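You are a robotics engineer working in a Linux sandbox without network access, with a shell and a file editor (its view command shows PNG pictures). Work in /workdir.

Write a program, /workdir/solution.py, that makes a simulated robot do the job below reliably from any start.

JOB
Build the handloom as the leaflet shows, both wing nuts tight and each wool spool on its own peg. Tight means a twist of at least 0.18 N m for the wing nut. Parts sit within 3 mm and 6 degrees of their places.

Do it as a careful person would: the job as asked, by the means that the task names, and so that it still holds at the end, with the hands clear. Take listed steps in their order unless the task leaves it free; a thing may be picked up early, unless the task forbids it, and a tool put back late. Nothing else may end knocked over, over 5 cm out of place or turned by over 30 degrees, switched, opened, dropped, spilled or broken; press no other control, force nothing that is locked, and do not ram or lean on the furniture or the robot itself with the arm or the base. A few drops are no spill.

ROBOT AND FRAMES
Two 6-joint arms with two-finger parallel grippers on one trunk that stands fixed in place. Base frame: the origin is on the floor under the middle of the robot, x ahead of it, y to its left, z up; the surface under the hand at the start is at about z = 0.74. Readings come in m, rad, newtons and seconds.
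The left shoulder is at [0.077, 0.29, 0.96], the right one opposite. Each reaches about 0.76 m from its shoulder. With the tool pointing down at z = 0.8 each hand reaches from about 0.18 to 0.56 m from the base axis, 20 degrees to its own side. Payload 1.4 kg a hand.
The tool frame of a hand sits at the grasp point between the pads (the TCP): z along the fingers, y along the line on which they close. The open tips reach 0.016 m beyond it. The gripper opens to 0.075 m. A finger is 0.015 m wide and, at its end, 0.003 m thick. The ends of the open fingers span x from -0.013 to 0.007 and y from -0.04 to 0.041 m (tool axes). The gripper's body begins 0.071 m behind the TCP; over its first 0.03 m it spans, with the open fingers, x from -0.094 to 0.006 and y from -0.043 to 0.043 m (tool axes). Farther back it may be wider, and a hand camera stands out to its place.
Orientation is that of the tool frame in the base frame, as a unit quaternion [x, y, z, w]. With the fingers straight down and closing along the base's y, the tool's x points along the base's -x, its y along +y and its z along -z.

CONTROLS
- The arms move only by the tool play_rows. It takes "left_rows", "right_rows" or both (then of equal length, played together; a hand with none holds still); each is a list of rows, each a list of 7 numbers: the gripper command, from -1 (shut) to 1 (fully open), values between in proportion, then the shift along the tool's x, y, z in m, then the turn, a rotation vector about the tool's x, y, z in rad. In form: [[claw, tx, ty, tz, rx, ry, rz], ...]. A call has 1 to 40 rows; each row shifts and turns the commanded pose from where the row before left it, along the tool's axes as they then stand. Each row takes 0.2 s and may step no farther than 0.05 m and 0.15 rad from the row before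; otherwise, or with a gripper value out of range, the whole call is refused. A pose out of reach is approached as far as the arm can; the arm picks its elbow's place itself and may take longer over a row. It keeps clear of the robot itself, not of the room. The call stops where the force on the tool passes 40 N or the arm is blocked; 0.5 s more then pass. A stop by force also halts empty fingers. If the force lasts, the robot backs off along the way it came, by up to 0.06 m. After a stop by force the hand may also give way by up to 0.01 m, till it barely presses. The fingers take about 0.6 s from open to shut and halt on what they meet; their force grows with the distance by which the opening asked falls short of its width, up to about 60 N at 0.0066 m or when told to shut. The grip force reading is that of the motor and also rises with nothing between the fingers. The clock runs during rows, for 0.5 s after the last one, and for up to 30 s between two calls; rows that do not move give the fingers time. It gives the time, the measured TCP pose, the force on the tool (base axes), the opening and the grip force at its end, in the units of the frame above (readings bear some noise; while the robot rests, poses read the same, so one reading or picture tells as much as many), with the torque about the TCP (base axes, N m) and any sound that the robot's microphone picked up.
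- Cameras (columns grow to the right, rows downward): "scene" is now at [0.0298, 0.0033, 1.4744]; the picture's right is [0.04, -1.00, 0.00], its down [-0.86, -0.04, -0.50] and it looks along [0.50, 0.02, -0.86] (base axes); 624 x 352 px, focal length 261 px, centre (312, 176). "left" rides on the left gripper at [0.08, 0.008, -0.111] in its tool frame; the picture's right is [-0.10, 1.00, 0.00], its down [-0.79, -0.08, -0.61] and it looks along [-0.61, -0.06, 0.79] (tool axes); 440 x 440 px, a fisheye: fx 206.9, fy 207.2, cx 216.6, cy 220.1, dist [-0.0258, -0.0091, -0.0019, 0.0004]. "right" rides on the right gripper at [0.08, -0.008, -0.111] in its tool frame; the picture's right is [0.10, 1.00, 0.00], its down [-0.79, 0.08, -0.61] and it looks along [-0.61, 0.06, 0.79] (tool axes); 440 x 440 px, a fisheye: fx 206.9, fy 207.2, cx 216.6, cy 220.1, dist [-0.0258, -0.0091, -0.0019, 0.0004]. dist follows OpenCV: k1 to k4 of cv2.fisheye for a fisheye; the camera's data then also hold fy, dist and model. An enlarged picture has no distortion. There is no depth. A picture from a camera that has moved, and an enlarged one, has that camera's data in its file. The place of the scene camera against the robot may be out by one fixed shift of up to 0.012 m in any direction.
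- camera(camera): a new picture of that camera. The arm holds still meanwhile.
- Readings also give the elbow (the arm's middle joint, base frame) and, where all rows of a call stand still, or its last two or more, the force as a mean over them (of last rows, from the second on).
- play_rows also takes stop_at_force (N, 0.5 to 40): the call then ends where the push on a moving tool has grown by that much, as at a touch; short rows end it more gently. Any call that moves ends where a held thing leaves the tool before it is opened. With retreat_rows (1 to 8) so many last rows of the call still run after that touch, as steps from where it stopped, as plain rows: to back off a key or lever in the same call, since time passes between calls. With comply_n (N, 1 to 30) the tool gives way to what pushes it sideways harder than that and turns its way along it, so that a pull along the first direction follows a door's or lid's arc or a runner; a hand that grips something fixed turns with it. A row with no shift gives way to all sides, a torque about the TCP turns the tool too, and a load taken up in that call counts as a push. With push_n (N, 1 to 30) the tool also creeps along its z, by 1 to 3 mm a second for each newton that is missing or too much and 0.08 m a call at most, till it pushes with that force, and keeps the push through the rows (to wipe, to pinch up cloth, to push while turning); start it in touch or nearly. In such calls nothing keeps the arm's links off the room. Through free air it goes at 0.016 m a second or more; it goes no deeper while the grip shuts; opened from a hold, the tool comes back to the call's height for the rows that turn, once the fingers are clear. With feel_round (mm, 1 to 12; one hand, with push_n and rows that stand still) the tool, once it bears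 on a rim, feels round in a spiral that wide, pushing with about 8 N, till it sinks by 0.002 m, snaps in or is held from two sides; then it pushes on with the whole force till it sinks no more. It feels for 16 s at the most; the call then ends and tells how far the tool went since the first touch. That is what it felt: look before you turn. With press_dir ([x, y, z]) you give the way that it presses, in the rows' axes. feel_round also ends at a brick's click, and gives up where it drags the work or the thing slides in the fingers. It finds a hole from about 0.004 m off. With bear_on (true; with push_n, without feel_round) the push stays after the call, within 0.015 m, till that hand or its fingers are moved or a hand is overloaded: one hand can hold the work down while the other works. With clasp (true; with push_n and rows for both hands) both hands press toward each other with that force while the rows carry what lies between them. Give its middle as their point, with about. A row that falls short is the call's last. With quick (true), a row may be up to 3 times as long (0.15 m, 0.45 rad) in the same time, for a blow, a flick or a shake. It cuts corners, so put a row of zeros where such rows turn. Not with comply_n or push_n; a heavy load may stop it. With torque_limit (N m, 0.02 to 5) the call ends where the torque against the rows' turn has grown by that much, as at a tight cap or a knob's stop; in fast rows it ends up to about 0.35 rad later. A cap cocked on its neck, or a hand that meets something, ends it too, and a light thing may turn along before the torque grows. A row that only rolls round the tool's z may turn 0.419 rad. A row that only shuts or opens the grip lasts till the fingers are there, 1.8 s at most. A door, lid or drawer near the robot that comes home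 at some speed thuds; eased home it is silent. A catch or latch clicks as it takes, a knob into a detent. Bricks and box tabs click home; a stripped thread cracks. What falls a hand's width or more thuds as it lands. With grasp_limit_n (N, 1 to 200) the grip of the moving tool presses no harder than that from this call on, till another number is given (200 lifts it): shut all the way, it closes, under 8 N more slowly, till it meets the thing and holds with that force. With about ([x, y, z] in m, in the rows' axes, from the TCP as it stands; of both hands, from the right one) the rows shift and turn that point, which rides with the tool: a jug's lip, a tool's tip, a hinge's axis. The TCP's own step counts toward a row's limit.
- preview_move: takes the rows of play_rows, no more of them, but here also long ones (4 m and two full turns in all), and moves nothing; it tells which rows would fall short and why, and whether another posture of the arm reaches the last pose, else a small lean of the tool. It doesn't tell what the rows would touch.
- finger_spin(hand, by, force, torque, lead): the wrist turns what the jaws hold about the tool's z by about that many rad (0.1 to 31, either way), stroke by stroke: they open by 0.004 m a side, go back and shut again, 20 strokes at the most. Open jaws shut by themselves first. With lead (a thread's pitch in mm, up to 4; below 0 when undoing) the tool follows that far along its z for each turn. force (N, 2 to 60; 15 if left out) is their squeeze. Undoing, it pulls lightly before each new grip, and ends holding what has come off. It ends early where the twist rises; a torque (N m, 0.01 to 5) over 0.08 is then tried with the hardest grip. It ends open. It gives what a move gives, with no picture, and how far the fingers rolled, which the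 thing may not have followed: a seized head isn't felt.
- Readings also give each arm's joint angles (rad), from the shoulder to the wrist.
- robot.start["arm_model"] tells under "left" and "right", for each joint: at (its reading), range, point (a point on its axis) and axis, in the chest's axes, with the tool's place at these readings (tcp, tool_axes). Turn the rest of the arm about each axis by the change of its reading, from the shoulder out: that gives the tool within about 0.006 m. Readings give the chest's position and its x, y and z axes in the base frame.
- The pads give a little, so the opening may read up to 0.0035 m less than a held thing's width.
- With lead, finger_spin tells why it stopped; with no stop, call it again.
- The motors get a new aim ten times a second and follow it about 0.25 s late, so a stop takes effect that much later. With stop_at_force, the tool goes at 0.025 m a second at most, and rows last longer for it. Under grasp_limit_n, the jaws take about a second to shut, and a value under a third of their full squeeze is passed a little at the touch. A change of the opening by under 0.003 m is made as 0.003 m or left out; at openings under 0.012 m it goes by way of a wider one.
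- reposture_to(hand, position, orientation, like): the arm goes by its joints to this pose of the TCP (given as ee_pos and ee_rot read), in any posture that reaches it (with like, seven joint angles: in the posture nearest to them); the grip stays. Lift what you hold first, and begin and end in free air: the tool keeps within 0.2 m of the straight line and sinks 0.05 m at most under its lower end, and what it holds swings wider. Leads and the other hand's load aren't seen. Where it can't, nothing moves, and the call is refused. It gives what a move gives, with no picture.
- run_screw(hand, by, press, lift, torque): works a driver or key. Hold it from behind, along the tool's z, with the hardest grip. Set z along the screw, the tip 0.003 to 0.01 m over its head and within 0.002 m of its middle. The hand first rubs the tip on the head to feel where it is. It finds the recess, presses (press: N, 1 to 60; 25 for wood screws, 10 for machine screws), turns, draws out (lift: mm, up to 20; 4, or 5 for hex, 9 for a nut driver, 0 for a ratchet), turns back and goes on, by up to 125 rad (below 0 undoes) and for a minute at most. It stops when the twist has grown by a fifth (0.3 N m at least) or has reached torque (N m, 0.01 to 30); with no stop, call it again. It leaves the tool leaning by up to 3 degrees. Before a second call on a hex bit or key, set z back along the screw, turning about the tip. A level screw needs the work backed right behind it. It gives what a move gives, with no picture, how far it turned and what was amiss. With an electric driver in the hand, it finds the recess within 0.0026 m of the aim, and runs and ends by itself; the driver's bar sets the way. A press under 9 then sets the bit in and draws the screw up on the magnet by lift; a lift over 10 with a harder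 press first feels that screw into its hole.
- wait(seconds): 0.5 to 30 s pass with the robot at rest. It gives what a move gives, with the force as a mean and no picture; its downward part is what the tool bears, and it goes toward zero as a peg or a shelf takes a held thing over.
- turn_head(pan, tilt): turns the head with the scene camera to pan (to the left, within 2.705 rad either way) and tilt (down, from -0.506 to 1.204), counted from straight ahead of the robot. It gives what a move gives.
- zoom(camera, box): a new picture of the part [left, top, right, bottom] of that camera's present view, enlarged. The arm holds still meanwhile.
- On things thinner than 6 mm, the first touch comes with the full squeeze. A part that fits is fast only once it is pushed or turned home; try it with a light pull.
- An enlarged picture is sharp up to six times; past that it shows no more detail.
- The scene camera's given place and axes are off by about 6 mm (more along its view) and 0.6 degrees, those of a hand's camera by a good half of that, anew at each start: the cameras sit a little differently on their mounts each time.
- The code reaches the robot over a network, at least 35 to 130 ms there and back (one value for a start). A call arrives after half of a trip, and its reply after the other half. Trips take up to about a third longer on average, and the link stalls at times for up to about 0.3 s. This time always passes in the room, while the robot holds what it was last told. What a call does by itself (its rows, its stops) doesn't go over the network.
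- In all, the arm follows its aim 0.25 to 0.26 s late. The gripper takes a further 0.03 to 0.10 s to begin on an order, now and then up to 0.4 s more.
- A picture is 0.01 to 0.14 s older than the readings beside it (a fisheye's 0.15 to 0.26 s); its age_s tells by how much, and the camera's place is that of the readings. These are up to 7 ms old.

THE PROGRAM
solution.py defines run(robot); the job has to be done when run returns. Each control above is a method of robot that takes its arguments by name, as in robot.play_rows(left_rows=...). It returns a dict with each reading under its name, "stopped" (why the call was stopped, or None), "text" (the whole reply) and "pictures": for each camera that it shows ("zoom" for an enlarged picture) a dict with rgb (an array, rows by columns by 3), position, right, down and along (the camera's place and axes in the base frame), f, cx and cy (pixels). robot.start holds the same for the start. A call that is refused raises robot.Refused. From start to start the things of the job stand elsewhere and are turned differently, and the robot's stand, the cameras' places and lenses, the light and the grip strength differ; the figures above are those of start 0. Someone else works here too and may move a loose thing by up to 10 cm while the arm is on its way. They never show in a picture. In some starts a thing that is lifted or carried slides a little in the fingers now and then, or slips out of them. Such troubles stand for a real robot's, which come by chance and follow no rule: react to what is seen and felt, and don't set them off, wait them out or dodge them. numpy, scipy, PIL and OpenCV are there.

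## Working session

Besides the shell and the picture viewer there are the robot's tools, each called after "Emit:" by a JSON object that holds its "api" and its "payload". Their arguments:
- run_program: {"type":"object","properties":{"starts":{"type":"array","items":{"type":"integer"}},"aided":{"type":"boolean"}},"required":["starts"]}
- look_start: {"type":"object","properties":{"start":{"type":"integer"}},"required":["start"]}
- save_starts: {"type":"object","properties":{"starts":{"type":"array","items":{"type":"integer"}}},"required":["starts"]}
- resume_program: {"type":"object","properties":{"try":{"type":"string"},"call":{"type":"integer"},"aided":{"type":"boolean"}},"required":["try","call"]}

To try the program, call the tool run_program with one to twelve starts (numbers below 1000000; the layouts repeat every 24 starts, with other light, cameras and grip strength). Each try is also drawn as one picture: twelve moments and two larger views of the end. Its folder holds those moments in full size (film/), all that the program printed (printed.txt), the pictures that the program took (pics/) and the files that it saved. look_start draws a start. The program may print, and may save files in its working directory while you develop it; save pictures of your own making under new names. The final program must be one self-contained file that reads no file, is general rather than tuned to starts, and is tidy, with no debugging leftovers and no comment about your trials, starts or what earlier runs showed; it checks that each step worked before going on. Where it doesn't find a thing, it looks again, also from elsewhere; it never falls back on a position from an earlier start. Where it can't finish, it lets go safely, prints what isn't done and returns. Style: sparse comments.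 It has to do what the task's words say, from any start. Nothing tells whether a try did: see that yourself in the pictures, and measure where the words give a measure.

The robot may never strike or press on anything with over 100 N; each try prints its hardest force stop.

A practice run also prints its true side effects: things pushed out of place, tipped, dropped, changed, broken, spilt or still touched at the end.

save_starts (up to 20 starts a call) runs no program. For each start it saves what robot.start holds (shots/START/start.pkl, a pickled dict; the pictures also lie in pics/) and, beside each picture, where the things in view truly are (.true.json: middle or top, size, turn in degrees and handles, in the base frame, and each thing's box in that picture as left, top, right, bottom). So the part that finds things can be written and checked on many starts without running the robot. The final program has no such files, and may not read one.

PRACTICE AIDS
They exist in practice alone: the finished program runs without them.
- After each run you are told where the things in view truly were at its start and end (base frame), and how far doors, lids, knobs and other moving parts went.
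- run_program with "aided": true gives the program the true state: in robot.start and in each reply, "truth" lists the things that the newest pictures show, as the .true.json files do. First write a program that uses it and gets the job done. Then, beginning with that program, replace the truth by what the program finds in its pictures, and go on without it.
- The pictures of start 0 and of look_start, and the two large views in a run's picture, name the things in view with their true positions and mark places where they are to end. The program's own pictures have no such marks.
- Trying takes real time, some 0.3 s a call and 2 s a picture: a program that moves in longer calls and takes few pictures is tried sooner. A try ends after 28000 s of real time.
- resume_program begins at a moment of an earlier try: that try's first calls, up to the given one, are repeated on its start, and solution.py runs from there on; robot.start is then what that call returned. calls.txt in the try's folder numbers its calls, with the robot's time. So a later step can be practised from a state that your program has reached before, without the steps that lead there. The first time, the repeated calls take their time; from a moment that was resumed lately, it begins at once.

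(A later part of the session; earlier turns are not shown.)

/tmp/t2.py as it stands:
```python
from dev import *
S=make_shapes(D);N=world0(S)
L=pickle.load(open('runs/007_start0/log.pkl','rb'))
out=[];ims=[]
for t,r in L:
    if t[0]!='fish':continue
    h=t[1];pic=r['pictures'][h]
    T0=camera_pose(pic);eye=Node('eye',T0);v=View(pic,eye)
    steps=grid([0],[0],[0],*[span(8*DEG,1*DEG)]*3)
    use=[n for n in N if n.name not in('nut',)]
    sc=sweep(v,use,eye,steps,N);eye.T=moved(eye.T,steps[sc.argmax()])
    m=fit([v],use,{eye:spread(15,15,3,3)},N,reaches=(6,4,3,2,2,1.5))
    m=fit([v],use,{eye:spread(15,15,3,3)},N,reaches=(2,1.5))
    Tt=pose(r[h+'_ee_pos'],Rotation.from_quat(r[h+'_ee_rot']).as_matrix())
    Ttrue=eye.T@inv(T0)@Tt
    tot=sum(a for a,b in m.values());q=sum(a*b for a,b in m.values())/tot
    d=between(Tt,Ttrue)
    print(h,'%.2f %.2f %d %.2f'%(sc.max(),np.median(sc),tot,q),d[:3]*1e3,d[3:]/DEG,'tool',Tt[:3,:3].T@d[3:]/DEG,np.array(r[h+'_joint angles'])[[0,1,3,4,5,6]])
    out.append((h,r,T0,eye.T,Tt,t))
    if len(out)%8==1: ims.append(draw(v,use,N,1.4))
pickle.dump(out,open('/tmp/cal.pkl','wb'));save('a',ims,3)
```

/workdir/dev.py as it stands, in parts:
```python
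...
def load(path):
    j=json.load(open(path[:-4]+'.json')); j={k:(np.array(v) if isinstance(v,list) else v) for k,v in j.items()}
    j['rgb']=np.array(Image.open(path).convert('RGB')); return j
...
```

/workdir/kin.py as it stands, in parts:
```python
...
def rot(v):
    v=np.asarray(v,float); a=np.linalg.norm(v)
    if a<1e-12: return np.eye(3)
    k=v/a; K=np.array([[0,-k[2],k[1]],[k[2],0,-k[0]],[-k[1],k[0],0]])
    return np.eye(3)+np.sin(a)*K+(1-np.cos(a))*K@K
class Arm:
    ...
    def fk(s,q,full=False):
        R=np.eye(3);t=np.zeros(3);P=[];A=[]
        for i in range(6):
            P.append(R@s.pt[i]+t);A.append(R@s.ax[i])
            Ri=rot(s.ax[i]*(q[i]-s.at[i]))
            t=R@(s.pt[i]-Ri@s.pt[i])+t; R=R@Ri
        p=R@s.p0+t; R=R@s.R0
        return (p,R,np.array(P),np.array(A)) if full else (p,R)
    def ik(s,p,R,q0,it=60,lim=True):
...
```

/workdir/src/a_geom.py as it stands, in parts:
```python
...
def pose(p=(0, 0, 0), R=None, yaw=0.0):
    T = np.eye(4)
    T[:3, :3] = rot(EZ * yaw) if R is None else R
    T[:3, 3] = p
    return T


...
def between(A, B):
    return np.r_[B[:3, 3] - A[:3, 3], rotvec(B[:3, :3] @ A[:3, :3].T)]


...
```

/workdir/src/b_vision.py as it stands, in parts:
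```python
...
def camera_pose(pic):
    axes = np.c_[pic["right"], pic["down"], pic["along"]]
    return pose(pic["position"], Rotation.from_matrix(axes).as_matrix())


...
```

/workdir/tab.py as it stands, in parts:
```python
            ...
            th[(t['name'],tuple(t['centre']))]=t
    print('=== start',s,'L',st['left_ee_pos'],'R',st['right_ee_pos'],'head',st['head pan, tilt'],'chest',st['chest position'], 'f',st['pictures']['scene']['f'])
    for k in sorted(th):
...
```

View /workdir/v/a.png

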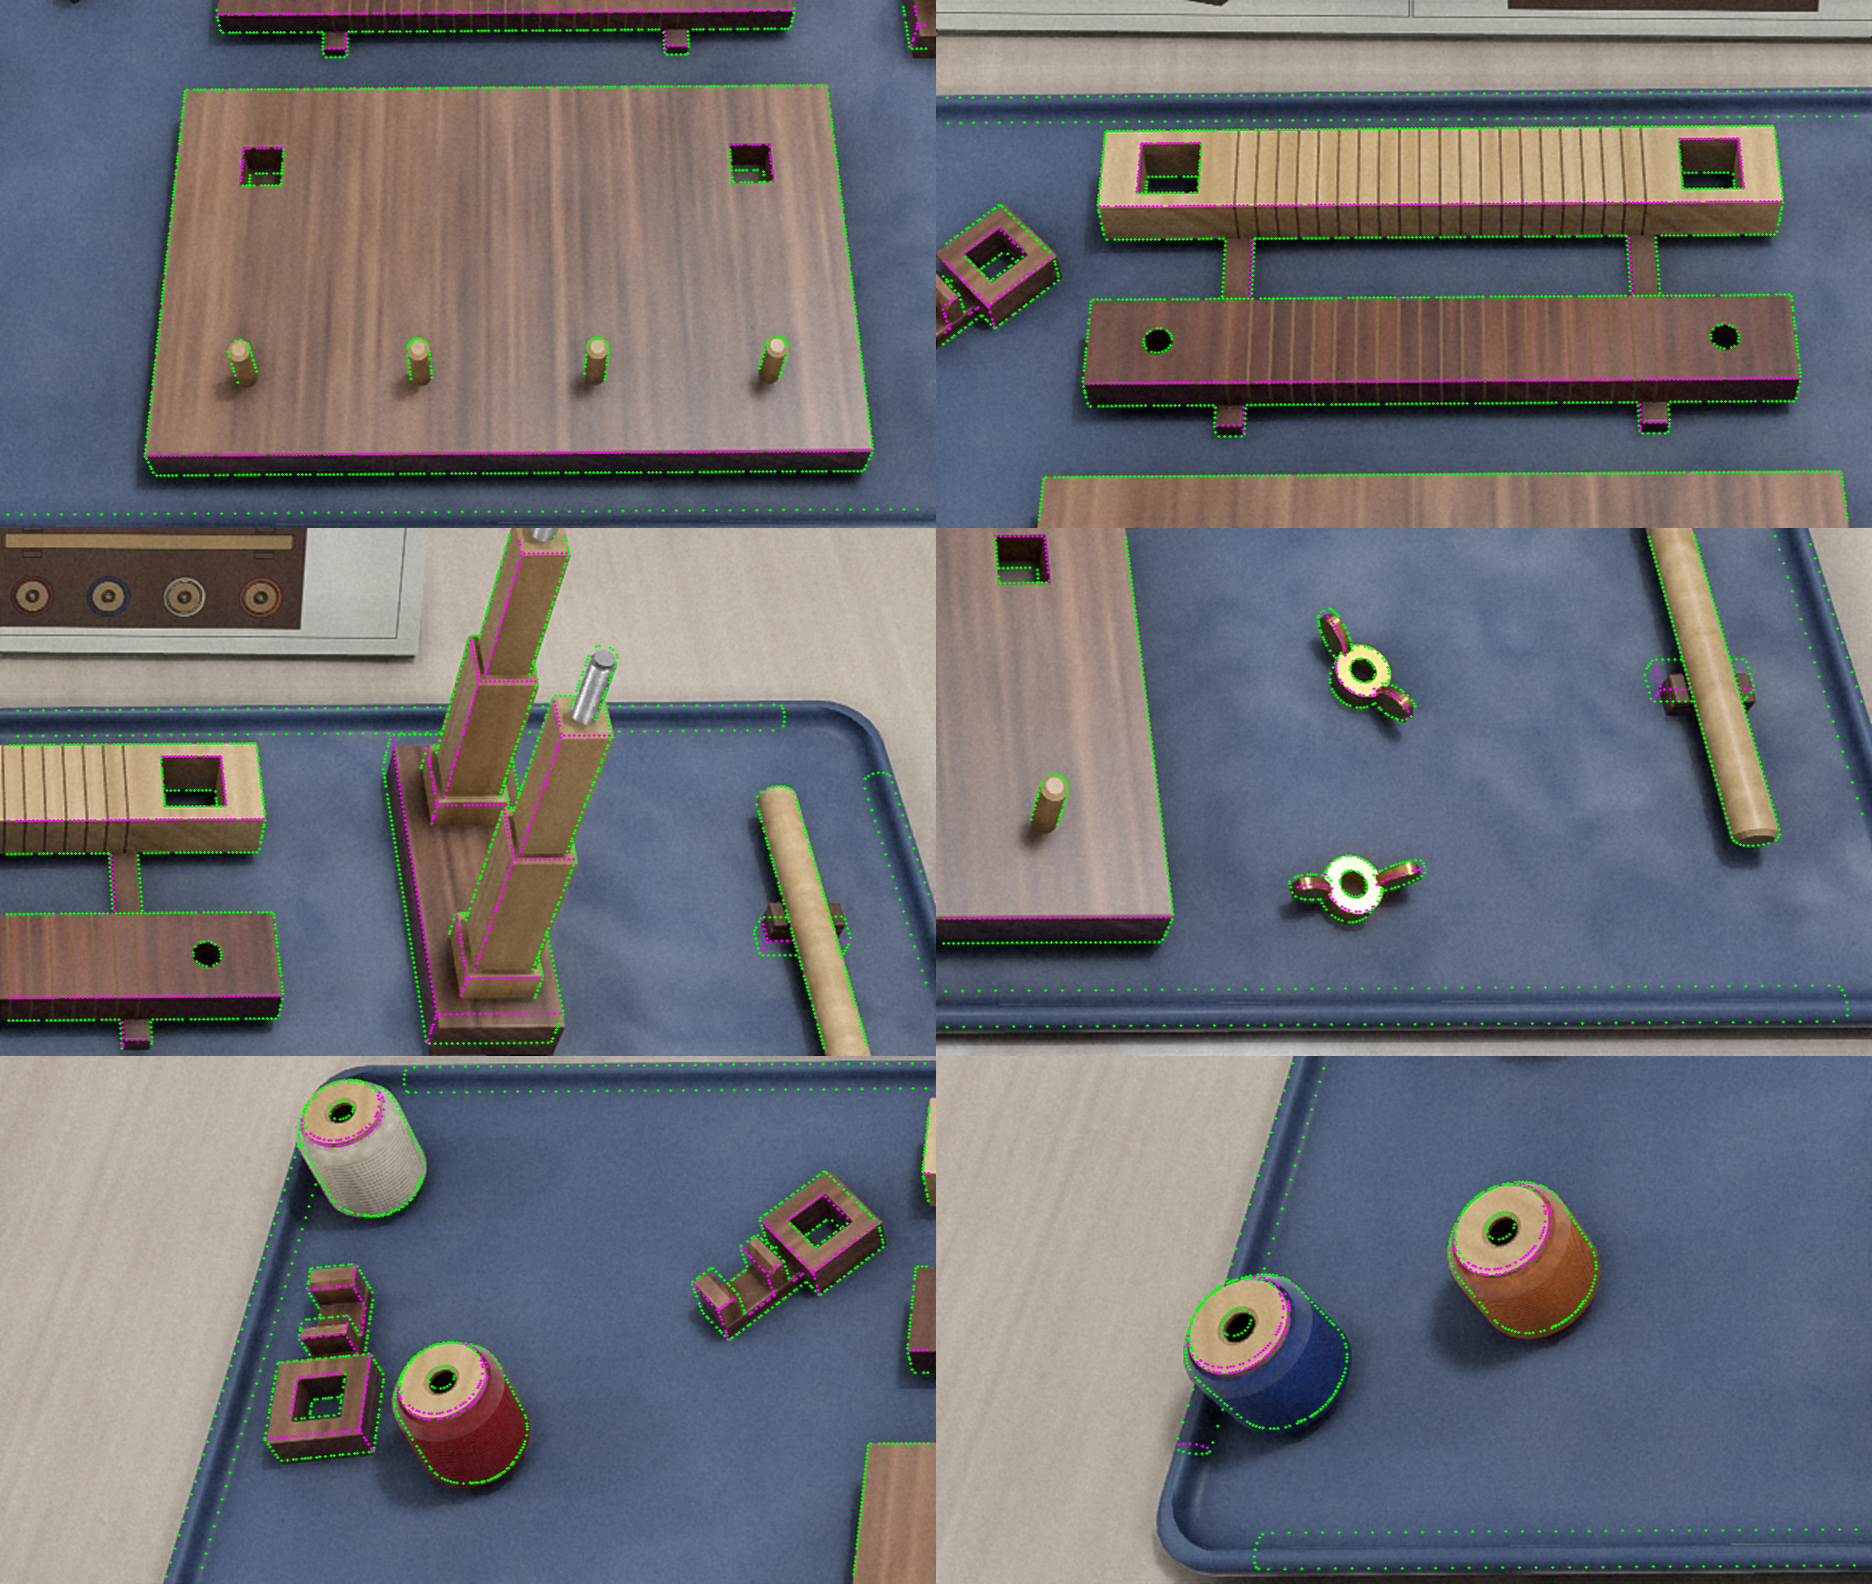

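```bash
cd /workdir; python3 - <<'E'
s=open('/tmp/t2.py').read()
s=s.replace("out=[];ims=[]","""out=[];ims=[]
import kin
st=L[0][1];arms={h:kin.Arm(st['arm_model'][h]) for h in ('left','right')}
mount={h:inv(pose(arms[h].p0,arms[h].R0))@camera_pose(st['pictures'][h]) for h in arms};print(mount['left']*1000,mount['right']*1000)""")
s=s.replace("Tt=pose(r[h+'_ee_pos'],Rotation.from_quat(r[h+'_ee_rot']).as_matrix())","Tt=T0@inv(mount[h]);qq,_=arms[h].ik(Tt[:3,3],Tt[:3,:3],[0,0.5,1.4,1.0,1.57,0])")
s=s.replace("np.array(r[h+'_joint angles'])[[0,1,3,4,5,6]]","qq").replace("(h,r,T0,eye.T,Tt,t)","(h,qq,T0,eye.T,Tt,t,q)")
open('/tmp/t2.py','w').write(s)
E
./py /tmp/t2.py
```

```text
[[ -96.68 -787.5  -608.69   80.67]
 [ 995.32  -76.49  -59.14    9.44]
 [   0.01 -611.55  791.2  -111.8 ]
 [   0.      0.      0.   1000.  ]] [[  97.96 -787.58 -608.38   79.72]
 [ 995.19   77.56   59.83   -8.44]
 [   0.06 -611.31  791.39 -111.15]
 [   0.      0.      0.   1000.  ]]
right 0.79 0.33 835 0.94 [-0.04 -7.07 -7.7 ] [-1.37  2.52 -0.33] tool [2.77 0.76 0.25] [0.33 0.4  1.2  1.35 1.57 1.12]
right 0.76 0.33 858 0.90 [ 2.69 -7.36 -9.52] [-2.95  1.64 -0.49] tool [-2.74  2.04  0.08] [ 0.97  0.24  1.46  1.18  1.66 -1.06]
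right 0.74 0.32 911 0.86 [ 2.25 -3.17 -9.9 ] [-1.55  2.83 -0.38] tool [-1.69  2.75  0.35] [ 0.46  0.16  1.5   1.04  1.55 -0.64]
right 0.72 0.35 959 0.91 [  3.19 -11.97 -10.53] [-2.12  1.74 -0.59] tool [2.81 0.08 0.03] [0.71 0.23 1.37 1.2  1.71 1.31]
right 0.79 0.36 852 0.92 [ 5.27 -9.03 -9.86] [-2.37  1.94 -0.62] tool [-0.24  3.11  0.21] [ 0.85  0.25  1.36  1.06  1.67 -0.2 ]
right 0.76 0.33 820 0.89 [  1.87  -8.05 -11.16] [-1.7   2.23 -0.26] tool [ 2.52  1.25 -0.05] [0.5  0.19 1.55 0.94 1.6  0.93]
right 0.76 0.35 965 0.88 [ 1.86 -4.2  -7.41] [-1.42  2.58 -0.34] tool [0.35 2.88 0.62] [ 0.41  0.02  1.63  1.2   1.44 -0.  ]
right 0.79 0.33 862 0.88 [ 0.   -6.19 -9.46] [-2.56  2.13 -0.56] tool [-3.04  1.28  0.71] [ 0.77  0.01  1.7   1.16  1.49 -1.33]
right 0.78 0.33 862 0.90 [ 0.58 -7.4  -9.71] [-1.44  2.64 -0.32] tool [2.94 0.58 0.38] [0.4  0.44 1.1  1.28 1.52 1.25]
right 0.77 0.37 807 0.88 [  2.2  -11.1  -11.66] [-1.72  2.   -0.52] tool [ 2.69  0.02 -0.09] [ 0.57 -0.21  1.9   1.02  1.73  1.35]
right 0.81 0.33 795 0.94 [  3.38  -7.72 -11.65] [-3.1   1.48 -0.58] tool [-2.94  1.87  0.03] [ 1.01  0.08  1.66  0.93  1.66 -1.18]
right 0.83 0.30 662 0.93 [  2.09  -5.1  -10.24] [-2.81  2.14 -0.17] tool [-2.29  2.65  0.51] [ 0.83  0.53  0.95  1.21  1.43 -0.82]
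right 0.80 0.34 949 0.94 [ 4.9  -7.31 -8.91] [-2.34  2.   -0.26] tool [ 0.51  2.99 -0.6 ] [0.83 0.54 1.07 1.13 1.83 0.1 ]
right 0.73 0.30 969 0.85 [  0.65  -4.13 -10.05] [-2.36  2.35 -0.26] tool [-2.97  1.52 -0.03] [ 0.73  0.22  1.46  1.18  1.64 -1.18]
right 0.74 0.33 1010 0.84 [ 2.39 -4.2  -7.3 ] [-1.6   2.54 -0.26] tool [-0.31  2.99  0.02] [ 0.49  0.14  1.59  1.15  1.63 -0.19]
right 0.73 0.33 1055 0.86 [  3.16 -10.8   -9.85] [-2.04  1.86 -0.69] tool [2.64 0.81 0.71] [0.61 0.18 1.42 1.25 1.49 0.99]
right 0.71 0.32 950 0.82 [ 1.69 -9.16 -7.67] [-1.84  1.74 -0.3 ] tool [2.45 0.65 0.25] [0.57 0.16 1.57 1.38 1.58 1.07]
right 0.73 0.34 1016 0.84 [ 2.23 -3.59 -8.4 ] [-1.61  2.5  -0.28] tool [-0.98  2.81 -0.15] [ 0.56  0.11  1.62  1.04  1.71 -0.38]
right 0.78 0.36 791 0.89 [ -0.01  -9.53 -10.24] [-1.53  1.95 -0.37] tool [ 2.48  0.37 -0.03] [ 0.46 -0.14  1.76  1.22  1.67  1.19]
right 0.75 0.34 1059 0.88 [  3.62 -10.37  -8.85] [-1.97  1.94 -0.71] tool [2.42 1.4  0.58] [0.61 0.15 1.51 1.21 1.56 0.8 ]
right 0.78 0.36 967 0.86 [ 2.63 -5.36 -8.22] [-1.32  2.55 -0.44] tool [1.33 2.41 0.91] [ 0.38 -0.08  1.7   1.25  1.37  0.36]
right 0.75 0.34 1015 0.91 [  2.8  -10.27  -9.01] [-1.84  2.02 -0.61] tool [2.53 1.14 0.41] [0.59 0.2  1.44 1.16 1.58 0.94]
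left 0.75 0.32 931 0.88 [  0.47   0.69 -13.55] [1.   1.43 0.32] tool [ 1.69 -0.   -0.54] [ 0.68  0.23  1.55  1.03  1.46 -1.56]
left 0.73 0.33 887 0.91 [  1.67   3.1  -12.7 ] [ 0.41  0.78 -0.05] tool [-0.84  0.24  0.08] [0.44 0.02 1.7  1.16 1.6  1.26]
left 0.79 0.32 879 0.88 [  2.77   0.73 -12.69] [0.72 1.34 0.22] tool [ 1.38  0.59 -0.31] [ 0.72  0.26  1.42  1.03  1.6  -1.02]
left 0.78 0.35 953 0.88 [  1.36  -0.27 -10.99] [0.58 0.89 0.05] tool [ 0.22  1.04 -0.05] [ 0.67  0.29  1.33  1.26  1.6  -0.12]
left 0.83 0.31 838 0.90 [  2.72   0.12 -10.47] [-0.17  1.16  0.25] tool [-0.43  0.94 -0.61] [0.1  0.34 1.24 1.26 1.31 0.62]
left 0.82 0.31 784 0.95 [  3.04   3.14 -10.86] [0.24 1.08 0.19] tool [-0.91  0.63 -0.17] [0.36 0.38 1.18 1.29 1.62 1.05]
left 0.74 0.34 891 0.88 [  3.48   1.22 -11.98] [0.98 0.84 0.26] tool [0.45 1.24 0.01] [ 0.89  0.45  1.19  1.19  1.78 -0.38]
left 0.74 0.36 673 0.88 [  1.64  -0.48 -13.91] [1.32 0.65 0.45] tool [ 0.19  1.4  -0.61] [ 0.92  0.34  1.36  1.1   1.37 -0.44]
left 0.78 0.33 937 0.93 [  1.32   2.22 -11.46] [ 0.2   0.85 -0.01] tool [-0.69  0.54 -0.02] [0.35 0.19 1.49 1.28 1.55 1.03]
left 0.81 0.33 754 0.94 [  3.44   4.62 -12.29] [0.31 1.11 0.24] tool [-1.12  0.27 -0.18] [0.4  0.24 1.36 1.14 1.65 1.37]
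left 0.82 0.32 858 0.94 [  1.01   3.16 -11.48] [-0.02  0.73  0.02] tool [-0.39  0.61 -0.04] [0.25 0.1  1.58 1.37 1.57 0.84]
left 0.76 0.32 936 0.84 [  0.69   0.77 -12.14] [0.58 1.01 0.42] tool [ 0.93  0.68 -0.46] [ 0.66  0.14  1.56  1.27  1.56 -0.87]
left 0.74 0.37 1041 0.87 [  4.38   1.89 -12.91] [ 0.68  0.92 -0.05] tool [-1.01  0.53  0.07] [ 0.54 -0.21  1.93  0.99  1.55  1.02]
left 0.77 0.37 776 0.88 [  2.86   0.69 -13.45] [1.08 0.74 0.18] tool [ 0.72  1.11 -0.06] [ 0.99  0.19  1.52  1.01  1.66 -0.62]
left 0.77 0.33 875 0.88 [  2.3   -0.24 -12.  ] [0.65 1.09 0.12] tool [ 0.88  0.91 -0.09] [ 0.7   0.2   1.49  1.04  1.65 -0.66]
left 0.78 0.36 787 0.90 [  5.4    2.36 -12.15] [0.98 0.74 0.16] tool [-0.47  1.14  0.1 ] [0.86 0.41 1.18 1.06 1.74 0.27]
left 0.75 0.33 1065 0.90 [  2.31   0.25 -11.66] [0.61 0.79 0.18] tool [-0.46  0.86 -0.27] [0.54 0.23 1.44 1.25 1.44 0.34]
left 0.77 0.32 1029 0.85 [  2.36  -1.32 -10.3 ] [ 0.08  1.11 -0.05] tool [0.67 0.88 0.09] [ 0.43  0.23  1.46  1.1   1.74 -0.3 ]
left 0.74 0.33 948 0.85 [  0.32  -0.69 -12.86] [0.33 1.17 0.39] tool [ 1.14  0.28 -0.51] [ 0.5  -0.19  1.89  1.1   1.53 -1.23]
left 0.81 0.36 863 0.90 [  3.16   0.65 -10.88] [0.8  0.88 0.44] tool [-0.07  1.21 -0.36] [ 0.74  0.38  1.2   1.24  1.61 -0.06]
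left 0.80 0.34 954 0.90 [  3.59   0.67 -11.31] [0.21 1.34 0.34] tool [ 0.48  1.24 -0.43] [ 0.38  0.36  1.2   1.24  1.56 -0.24]
left 0.82 0.34 809 0.91 [  1.35  -0.83 -11.03] [0.35 1.23 0.45] tool [ 0.68  0.94 -0.71] [ 0.44  0.27  1.33  1.17  1.4  -0.6 ]
```

```bash
cd /workdir; cat > /tmp/t3.py <<'E'
from dev import *
import kin
out=pickle.load(open('/tmp/cal.pkl','rb'))
st=pickle.load(open('shots/0/start.pkl','rb'))
for h in ('right','left'):
    a=kin.Arm(st['arm_model'][h])
    data=[o for o in out if o[0]==h]
    def feats(o,which):
        _,q,T0,T1,Tt,t,_=o
        p,R,P,A=a.fk(q,True);c=T0[:3,3]
        J=np.r_[np.cross(A,c-P).T,A.T]
        com=[(1.4,(P[1]+P[2])/2,1),(1.0,(P[2]+P[3])/2,2),(0.45,P[4],3),(0.4,P[5],4),(0.6,p+R@[-0.04,0,-0.1],5)]
        tau=np.array([sum(m*9.81*A[j]@np.cross(x-P[j],-EZ) for m,x,k in com if k>=j) for j in range(6)])
        qc,_=a.ik(t[2],t[3],q)
        cols=[];sig=[]
        cols.append(J);sig+=[0.03]*6
        cols.append(np.r_[np.c_[R,np.zeros((3,3))],np.c_[np.zeros((3,3)),R]]);sig+=[0.003]*3+[0.005]*3
        if 'flex' in which: cols.append(J*tau);sig+=[0.005,0.005,0.005,0.02,0.02,0.02]
        if 'lash' in which: cols.append(J*np.tanh(tau/0.05));sig+=[0.01]*6
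        if 'fric' in which: cols.append(J*np.clip((q-qc)/0.006,-1,1));sig+=[0.01]*6
        if 'scale' in which: cols.append(J*(q-[0.5,0.2,1.5,1.1,1.57,0]));sig+=[0.01]*6
        if 'world' in which: cols.append(np.r_[np.c_[np.eye(3),np.cross(np.eye(3),c-[0.06,0,0.92]).T],np.c_[np.zeros((3,3)),np.eye(3)]]);sig+=[0.005]*3+[0.01]*3
        return np.hstack(cols)*sig,between(T0,T1),np.array(sig),tau
    for which in ([],['flex'],['flex','lash'],['flex','fric'],['flex','scale'],['flex','world'],['flex','lash','fric','world','scale']):
        F=[feats(o,which) for o in data]
        w=1/np.array([5e-4]*3+[2e-3]*3)
        A=np.vstack([f[0]*w[:,None] for f in F]);b=np.concatenate([f[1]*w for f in F])
        x=np.linalg.solve(A.T@A+np.eye(A.shape[1]),A.T@b)
        res=((b-A@x).reshape(-1,6)/w)
        print(h,which,'rms',res.std(0)*[1e3,1e3,1e3,57,57,57]);print('    ',(x*F[0][2]*1e3).round(1))
    print(np.array([f[3] for f in F[:4]]))
E
./py /tmp/t3.py
```

```text
right [] rms [0.78 1.86 1.44 0.12 0.15 0.15]
     [-13.9  24.1 -15.3  43.7   6.7  -7.9  -3.   -1.    4.6  -6.1  -1.4   0.2]
right ['flex'] rms [0.74 1.88 1.12 0.15 0.18 0.15]
     [-13.8  30.5 -24.9  38.9   6.6  -7.8  -2.9  -1.    4.9  -5.8  -1.3   0.2   0.   -0.9   1.5   9.1   9.7  -0.8]
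right ['flex', 'lash'] rms [0.74 1.88 1.12 0.15 0.18 0.15]
     [-13.8  27.4 -22.6  35.    6.6  -7.8  -2.9  -1.    4.9  -5.8  -1.3   0.2   0.   -0.9   1.6   9.1  17.6  -0.    0.    3.   -2.5   3.9  -0.8  -0.5]
right ['flex', 'fric'] rms [0.88 1.22 1.1  0.13 0.18 0.11]
     [-13.2  27.  -20.5  33.3   6.5  -7.8  -3.2  -1.2   3.6  -5.5  -1.7   0.3   0.   -0.4   1.7   9.7  12.1 -12.2   5.5   2.6   2.1  -0.5   0.6  -0.4]
right ['flex', 'scale'] rms [0.86 1.25 0.99 0.13 0.17 0.18]
     [-10.4  25.4 -18.2  17.2   7.1  -7.7  -3.9  -1.1   2.5  -6.4  -2.4   0.3   0.   -0.1   2.1  25.4  11.8  -4.5 -21.6   0.9   9.7  30.5  -3.9   2.8]
right ['flex', 'world'] rms [0.48 0.52 0.57 0.06 0.09 0.15]
     [ -6.  -13.9  14.8  44.6   6.   11.3  -3.7  -2.    1.6  -4.4  -1.8   1.1   0.    1.    0.6   5.4  14.3   0.5  10.1   0.2  -5.9  -1.5  -8.4  11.4]
right ['flex', 'lash', 'fric', 'world', 'scale'] rms [0.42 0.35 0.4  0.05 0.08 0.05]
     [ -6.4  -8.7  19.8  27.2   4.9   9.6  -3.7  -1.9   1.7  -4.3  -2.5   1.    0.    1.5   0.5  11.3   2.1   0.4   0.   -1.    2.2   3.    1.4   2.3   3.1   1.9   0.9  -0.
   1.2   0.9  -1.3  -1.2   0.5   7.7   0.6   1.2   9.1  -0.1  -2.7   0.1 -11.7  10.2]
[[ 0.    8.38  5.18  0.47  0.02 -0.  ]
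 [ 0.    7.32  5.35  0.55 -0.07  0.01]
 [ 0.    6.89  5.59  0.82 -0.    0.01]
 [ 0.    7.26  5.41  0.69 -0.05 -0.01]]
left [] rms [0.67 0.81 0.9  0.17 0.16 0.18]
     [-6.9  7.2  6.9  6.9 -1.2 -2.5 -1.9 -0.1  8.1  2.7 -0.7  0.1]
left ['flex'] rms [0.71 0.79 0.81 0.16 0.15 0.17]
     [ -6.8   8.  -28.2   5.5  -1.5  -2.4  -1.8  -0.1   8.9   2.2  -0.4   0.    0.   -0.2   6.    6.3   8.3  13.2]
left ['flex', 'lash'] rms [0.71 0.79 0.81 0.15 0.15 0.16]
     [ -6.9   7.3 -27.    6.2  -1.5  -2.5  -1.7  -0.1   9.2   2.1  -0.4   0.1   0.   -0.2   6.    6.5 -14.3   1.7   0.    0.8  -3.    0.7   2.4   8.5]
left ['flex', 'fric'] rms [0.7  0.64 0.76 0.14 0.13 0.12]
     [ -5.2   8.  -28.6   7.2  -1.7  -1.7  -2.    0.3   9.2   1.5  -0.7  -0.1   0.   -0.2   6.    5.3   6.4  -0.8   3.8   1.4   1.8   0.3   0.3   0.8]
left ['flex', 'scale'] rms [0.72 0.72 0.72 0.17 0.14 0.14]
     [ -6.7  -2.9 -15.   -2.9  -1.3  -2.4  -1.7  -0.1   8.5   2.5  -0.6   0.1   0.    1.6   3.5  17.1   5.9  -7.7  -3.2  -8.8   7.4  15.1  -2.1  -1.8]
left ['flex', 'world'] rms [0.7  0.72 0.52 0.07 0.1  0.19]
     [ -7.2   3.   10.7   7.9  -5.1   2.6  -2.    0.2   8.6   2.   -2.5  -0.2   0.    0.5   1.2   7.1  22.9  23.7   4.   -0.4  -1.   -3.1 -14.7  -4. ]
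left ['flex', 'lash', 'fric', 'world', 'scale'] rms [0.63 0.51 0.37 0.05 0.08 0.11]
     [ -5.6   0.8  13.    2.5  -6.2   3.8  -2.1   0.5   8.9   1.8  -3.3  -0.3   0.    1.4   0.2  14.5   4.9  -0.5   0.    0.1   1.4   0.3   1.6  -2.4   3.6   1.2   1.    0.3
   0.8  -0.3  -1.4  -6.9   1.9  11.5   0.   -2.6   4.    0.1  -0.5  -3.4 -17.6  -4.2]
[[ 0.    7.33  5.51  0.69  0.04  0.01]
 [ 0.    5.52  5.39  0.58  0.01 -0.01]
 [ 0.    7.68  5.58  0.8  -0.03  0.01]
 [ 0.    7.61  5.29  0.56 -0.02  0.  ]]
```

```bash
cd /workdir; cat > solution.py <<'E'
import numpy as np, pickle, time, os, sys
from kin import *
DOWN=np.diag([-1.,1,-1])
np.set_printoptions(precision=1,suppress=True,linewidth=170,floatmode='fixed')
def run(robot):
    rng=np.random.default_rng(1)
    arms={h:Arm(robot.start['arm_model'][h]) for h in ('left','right')}
    def go(h,p,R):
        return robot.reposture_to(hand=h,position=list(p),orientation=list(Rot.from_matrix(R).as_quat()))
    go('left',[0.25,0.5,1.0],DOWN)
    h='right';a=arms[h]
    p=np.array([0.4,-0.5,0.95]);R=rot([0,0,-0.5])@rot([0,-0.5,0])@DOWN
    go(h,[0.25,-0.5,1.0],DOWN);r=go(h,p,R)
    q0,_=a.ik(p,R,[0,0.5,1.4,1.0,1.57,0])
    st={'p':p,'R':R}
    def play(qs):
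        rows=[]
        for q in qs:
            p,R=a.fk(q)
            rows.append([1]+list(st['R'].T@(p-st['p']))+list(Rot.from_matrix(st['R'].T@R).as_rotvec()))
            st['p'],st['R']=p,R
        r=robot.play_rows(right_rows=rows)
        return np.array(r['right_ee_pos']),a.ik(np.array(r['right_ee_pos']),Rot.from_quat(r['right_ee_rot']).as_matrix(),qs[-1])[0]
    d=np.array([0.007,0.012,0.013,0.012,0.008,0.009]);sg=np.array([1,1,-1,1,1,1.])
    def report(name,E,Q):
        E=np.array(E)*1e3;Q=np.array(Q)*1e3
        print('%-28s'%name,'mean',E.mean(0),'sd',E.std(0),'q mean',Q.mean(0),'sd',Q.std(0))
    def trial(name,make,n=10):
        E=[];Q=[]
        for k in range(n):
            q=q0+rng.normal(0,0.015,6)
            pp,qq=play(make(q));E.append(pp-a.fk(q)[0]);Q.append(qq-q)
        report(name,E,Q)
    trial('plain',lambda q:[q,q])
    for amp,end,n,rep in ((2.2,0.6,8,1),(2.2,0.6,16,1),(3,0.8,16,1),(2,0.4,8,2),(1.8,0.4,16,2),(2,0.8,30,1)):
        trial('dither %s'%((amp,end,n,rep),),lambda q:[q+(-1)**k*x*d*sg for k,x in enumerate(np.linspace(amp,end,n)) for _ in range(rep)]+[q])
    for back,n in ((3,1),(3,2),(4,4),(4,8),(6,3)):
        trial('oneway %s'%((back,n),),lambda q:[q-back*d*sg]*3+[q-x*d*sg for x in np.linspace(back,0,n+1)[1:]]+[q])
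    # descents with friction feed-forward
    for n,step in ((4,0.002),(8,0.001),(2,0.005),(6,0.003)):
        E=[];Q=[]
        for k in range(8):
            q=q0+rng.normal(0,0.015,6);p,R=a.fk(q)
            pp,qq=play([q+(-1)**k*x*d*sg for k,x in enumerate(np.linspace(2.2,0.6,16))]+[q])
            path=[a.ik(p-[0,0,step*(i+1)],R,q)[0] for i in range(n)]
            s=np.tanh((path[-1]-q)/0.003)
            p2,q2=play([x+s*d*0.9 for x in path]);E.append(p2-pp+[0,0,step*n]);Q.append(q2-qq-(path[-1]-q))
        report('descent %s'%((n,step),),E,Q)
E
```

```text
(no output)
```

Emit:
{"api": "run_program", "payload": {"starts": [0,1], "aided": true}}

```text
start 0: the program crashed; ended at 0 s after 0 calls; force stops 0; side effects: none; picture: runs/008_start0/film.png
truly, at the start (base frame, m): loom post middle [0.454, -0.19, 0.846], turned -90.0 degrees; forked bracket middle [0.488, 0.186, 0.756], turned -136.0 degrees; loom post middle [0.526, -0.19, 0.846], turned -90.0 degrees; forked bracket middle [0.446, 0.342, 0.756], turned 96.0 degrees; thick lower beam middle [0.528, 0.01, 0.765], turned -90.0 degrees; heddle rod middle [0.405, -0.309, 0.761], turned 0.0 degrees; dark top beam middle [0.458, 0.01, 0.762], turned -90.0 degrees; red wool spool middle [0.417, 0.285, 0.771], turned -95.0 degrees; blue wool spool middle [0.287, 0.35, 0.771], turned 112.0 degrees; cream wool spool middle [0.527, 0.345, 0.771], turned -80.0 degrees; orange wool spool middle [0.316, 0.278, 0.771], turned 155.0 degrees; wing nut middle [0.269, -0.184, 0.756], turned 97.0 degrees; wing nut middle [0.337, -0.199, 0.756], turned -147.0 degrees; loom base middle [0.33, 0.01, 0.774], turned -90.0 degrees; blue tray middle [0.405, 0.01, 0.753], turned -90.0 degrees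; loom leaflet middle [0.71, 0.019, 0.873], turned -91.0 degrees
truly, at the end (base frame, m): loom post middle [0.454, -0.19, 0.846], turned -90.0 degrees; forked bracket middle [0.488, 0.186, 0.756], turned -136.0 degrees; loom post middle [0.526, -0.19, 0.846], turned -90.0 degrees; forked bracket middle [0.446, 0.342, 0.756], turned 96.0 degrees; thick lower beam middle [0.528, 0.01, 0.765], turned -90.0 degrees; heddle rod middle [0.405, -0.309, 0.761], turned 0.0 degrees; dark top beam middle [0.458, 0.01, 0.762], turned -90.0 degrees; red wool spool middle [0.417, 0.285, 0.771], turned -95.0 degrees; blue wool spool middle [0.287, 0.35, 0.771], turned 112.0 degrees; cream wool spool middle [0.527, 0.345, 0.771], turned -80.0 degrees; orange wool spool middle [0.316, 0.278, 0.771], turned 155.0 degrees; wing nut middle [0.269, -0.184, 0.756], turned 97.0 degrees; wing nut middle [0.337, -0.199, 0.756], turned -147.0 degrees; loom base middle [0.33, 0.01, 0.774], turned -90.0 degrees; blue tray middle [0.405, 0.01, 0.753], turned -90.0 degrees; loom leaflet middle [0.71, 0.019, 0.873], turned -91.0 degrees
Traceback (most recent call last):
  File "solution.py", line 2, in <module>
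    from kin import *
ModuleNotFoundError: No module named 'kin'

start 1: the program crashed; ended at 0 s after 0 calls; force stops 0; side effects: none; picture: runs/008_start1/film.png
truly, at the start (base frame, m): loom post middle [0.554, -0.29, 0.846], turned -90.0 degrees; forked bracket middle [0.589, 0.097, 0.756], turned -88.0 degrees; loom post middle [0.626, -0.29, 0.846], turned -90.0 degrees; forked bracket middle [0.584, 0.197, 0.756], turned 89.0 degrees; thick lower beam middle [0.628, -0.09, 0.765], turned -90.0 degrees; heddle rod middle [0.505, -0.409, 0.761], turned 0.0 degrees; dark top beam middle [0.558, -0.09, 0.762], turned -90.0 degrees; red wool spool middle [0.454, 0.093, 0.771], turned -155.0 degrees; blue wool spool middle [0.359, 0.108, 0.771], turned 104.0 degrees; cream wool spool middle [0.354, 0.222, 0.771], turned -59.0 degrees; orange wool spool middle [0.497, 0.256, 0.771], turned 134.0 degrees; wing nut middle [0.503, -0.32, 0.756], turned -28.0 degrees; wing nut middle [0.482, -0.51, 0.75], turned 68.0 degrees; loom base middle [0.43, -0.09, 0.774], turned -90.0 degrees; blue tray middle [0.505, -0.09, 0.753], turned -90.0 degrees
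truly, at the end (base frame, m): loom post middle [0.554, -0.29, 0.846], turned -90.0 degrees; forked bracket middle [0.589, 0.097, 0.756], turned -88.0 degrees; loom post middle [0.626, -0.29, 0.846], turned -90.0 degrees; forked bracket middle [0.584, 0.197, 0.756], turned 89.0 degrees; thick lower beam middle [0.628, -0.09, 0.765], turned -90.0 degrees; heddle rod middle [0.505, -0.409, 0.761], turned 0.0 degrees; dark top beam middle [0.558, -0.09, 0.762], turned -90.0 degrees; red wool spool middle [0.454, 0.093, 0.771], turned -155.0 degrees; blue wool spool middle [0.359, 0.108, 0.771], turned 104.0 degrees; cream wool spool middle [0.354, 0.222, 0.771], turned -59.0 degrees; orange wool spool middle [0.497, 0.256, 0.771], turned 134.0 degrees; wing nut middle [0.503, -0.32, 0.756], turned -28.0 degrees; wing nut middle [0.482, -0.51, 0.75], turned 68.0 degrees; loom base middle [0.43, -0.09, 0.774], turned -90.0 degrees; blue tray middle [0.505, -0.09, 0.753], turned -90.0 degrees
Traceback (most recent call last):
  File "solution.py", line 2, in <module>
    from kin import *
ModuleNotFoundError: No module named 'kin'
```

```bash
cd /workdir; cp solution.py /tmp/exp.py; (cat kin.py; grep -v "from kin import" /tmp/exp.py) > solution.py
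```

```text
(no output)
```

Emit:
{"api": "run_program", "payload": {"starts": [0], "aided": true}}

```text
start 0: the program crashed; ended at 393 s after 120 calls; force stops 0; side effects: none; picture: runs/009_start0/film.png
truly, at the start (base frame, m): loom post middle [0.454, -0.19, 0.846], turned -90.0 degrees; forked bracket middle [0.488, 0.186, 0.756], turned -136.0 degrees; loom post middle [0.526, -0.19, 0.846], turned -90.0 degrees; forked bracket middle [0.446, 0.342, 0.756], turned 96.0 degrees; thick lower beam middle [0.528, 0.01, 0.765], turned -90.0 degrees; heddle rod middle [0.405, -0.309, 0.761], turned 0.0 degrees; dark top beam middle [0.458, 0.01, 0.762], turned -90.0 degrees; red wool spool middle [0.417, 0.285, 0.771], turned -95.0 degrees; blue wool spool middle [0.287, 0.35, 0.771], turned 112.0 degrees; cream wool spool middle [0.527, 0.345, 0.771], turned -80.0 degrees; orange wool spool middle [0.316, 0.278, 0.771], turned 155.0 degrees; wing nut middle [0.269, -0.184, 0.756], turned 97.0 degrees; wing nut middle [0.337, -0.199, 0.756], turned -147.0 degrees; loom base middle [0.33, 0.01, 0.774], turned -90.0 degrees; blue tray middle [0.405, 0.01, 0.753], turned -90.0 degrees; loom leaflet middle [0.71, 0.019, 0.873], turned -91.0 degrees
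truly, at the end (base frame, m): loom post middle [0.454, -0.19, 0.846], turned -90.0 degrees; forked bracket middle [0.488, 0.186, 0.756], turned -136.0 degrees; loom post middle [0.526, -0.19, 0.846], turned -90.0 degrees; forked bracket middle [0.446, 0.342, 0.756], turned 96.0 degrees; thick lower beam middle [0.528, 0.01, 0.765], turned -90.0 degrees; heddle rod middle [0.405, -0.309, 0.761], turned 0.0 degrees; dark top beam middle [0.458, 0.01, 0.762], turned -90.0 degrees; red wool spool middle [0.417, 0.285, 0.771], turned -95.0 degrees; blue wool spool middle [0.287, 0.35, 0.771], turned 112.0 degrees; cream wool spool middle [0.527, 0.345, 0.771], turned -80.0 degrees; orange wool spool middle [0.316, 0.278, 0.771], turned 155.0 degrees; wing nut middle [0.269, -0.184, 0.756], turned 97.0 degrees; wing nut middle [0.337, -0.199, 0.756], turned -147.0 degrees
plain                        mean [ 0.4 -0.2 -0.5] sd [1.4 2.2 4.2] q mean [ 0.2  4.1 -3.9  2.6  0.6  0.5] sd [3.8 9.8 6.3 7.4 5.1 4.0]
dither (2.2, 0.6, 8, 1)      mean [-0.5  0.5 -1.5] sd [1.0 0.6 0.8] q mean [0.5 2.1 1.8 0.8 0.8 1.7] sd [1.6 3.4 4.5 2.7 1.7 1.8]
dither (2.2, 0.6, 16, 1)     mean [-0.3  0.2 -0.6] sd [0.5 0.4 0.7] q mean [-0.4  0.9  0.6  0.8 -1.4  0.3] sd [0.7 1.4 2.0 3.7 1.5 2.0]
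dither (3, 0.8, 16, 1)       mean [-0.3 -0.1  0.1] sd [0.7 0.5 0.9] q mean [-1.6  1.4 -3.1  4.5 -2.4 -0.8] sd [1.4 2.0 3.0 1.9 2.3 2.3]
dither (2, 0.4, 8, 2)        mean [-0.3 -0.6  0.2] sd [0.5 0.5 0.9] q mean [-2.3  2.4 -4.6  5.0 -2.4 -2.5] sd [1.7 1.8 2.9 1.9 2.6 2.5]
dither (1.8, 0.4, 16, 2)     mean [-0.6 -0.2  0.3] sd [0.7 0.5 1.0] q mean [-2.1  2.8 -6.3  8.7 -2.7 -2.2] sd [1.4 1.6 3.1 2.0 1.9 1.3]
dither (2, 0.8, 30, 1)       mean [-1.4 -0.2  0.5] sd [0.9 0.7 0.8] q mean [-3.3 -1.8 -0.7  5.7 -2.9 -2.2] sd [1.5 2.5 5.0 2.8 1.5 1.0]
oneway (3, 1)                mean [-4.2 -1.1  2.2] sd [1.0 0.6 0.9] q mean [-10.1 -19.0  16.1  -4.7  -8.4 -11.4] sd [2.0 4.3 5.9 4.3 3.2 2.8]
oneway (3, 2)                mean [-3.5 -1.2  2.4] sd [1.1 0.7 1.1] q mean [-10.2 -18.1  15.0  -6.4 -10.3 -11.7] sd [2.9 2.5 4.5 2.0 2.2 2.3]
oneway (4, 4)                mean [-3.4 -0.7  2.1] sd [0.4 0.5 0.9] q mean [-10.6 -18.8  17.1  -8.0 -14.0 -12.8] sd [1.7 2.2 3.9 3.8 1.7 1.5]
oneway (4, 8)                mean [-3.2 -0.8  2.2] sd [0.6 0.6 0.5] q mean [-10.3 -17.3  14.3  -5.7 -13.8 -14.0] sd [2.0 2.6 4.3 3.8 2.7 3.1]
Traceback (most recent call last):
  File "solution.py", line 70, in run
    trial('oneway %s'%((back,n),),lambda q:[q-back*d*sg]*3+[q-x*d*sg for x in np.linspace(back,0,n+1)[1:]]+[q])
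    ~~~~~^^^^^^^^^^^^^^^^^^^^^^^^^^^^^^^^^^^^^^^^^^^^^^^^^^^^^^^^^^^^^^^^^^^^^^^^^^^^^^^^^^^^^^^^^^^^^^^^^^^^^^
  File "solution.py", line 64, in trial
    pp,qq=play(make(q));E.append(pp-a.fk(q)[0]);Q.append(qq-q)
          ~~~~^^^^^^^^^
  File "solution.py", line 54, in play
    r=robot.play_rows(right_rows=rows)
Refused: row 1 steps farther than a row can; nothing moved
```

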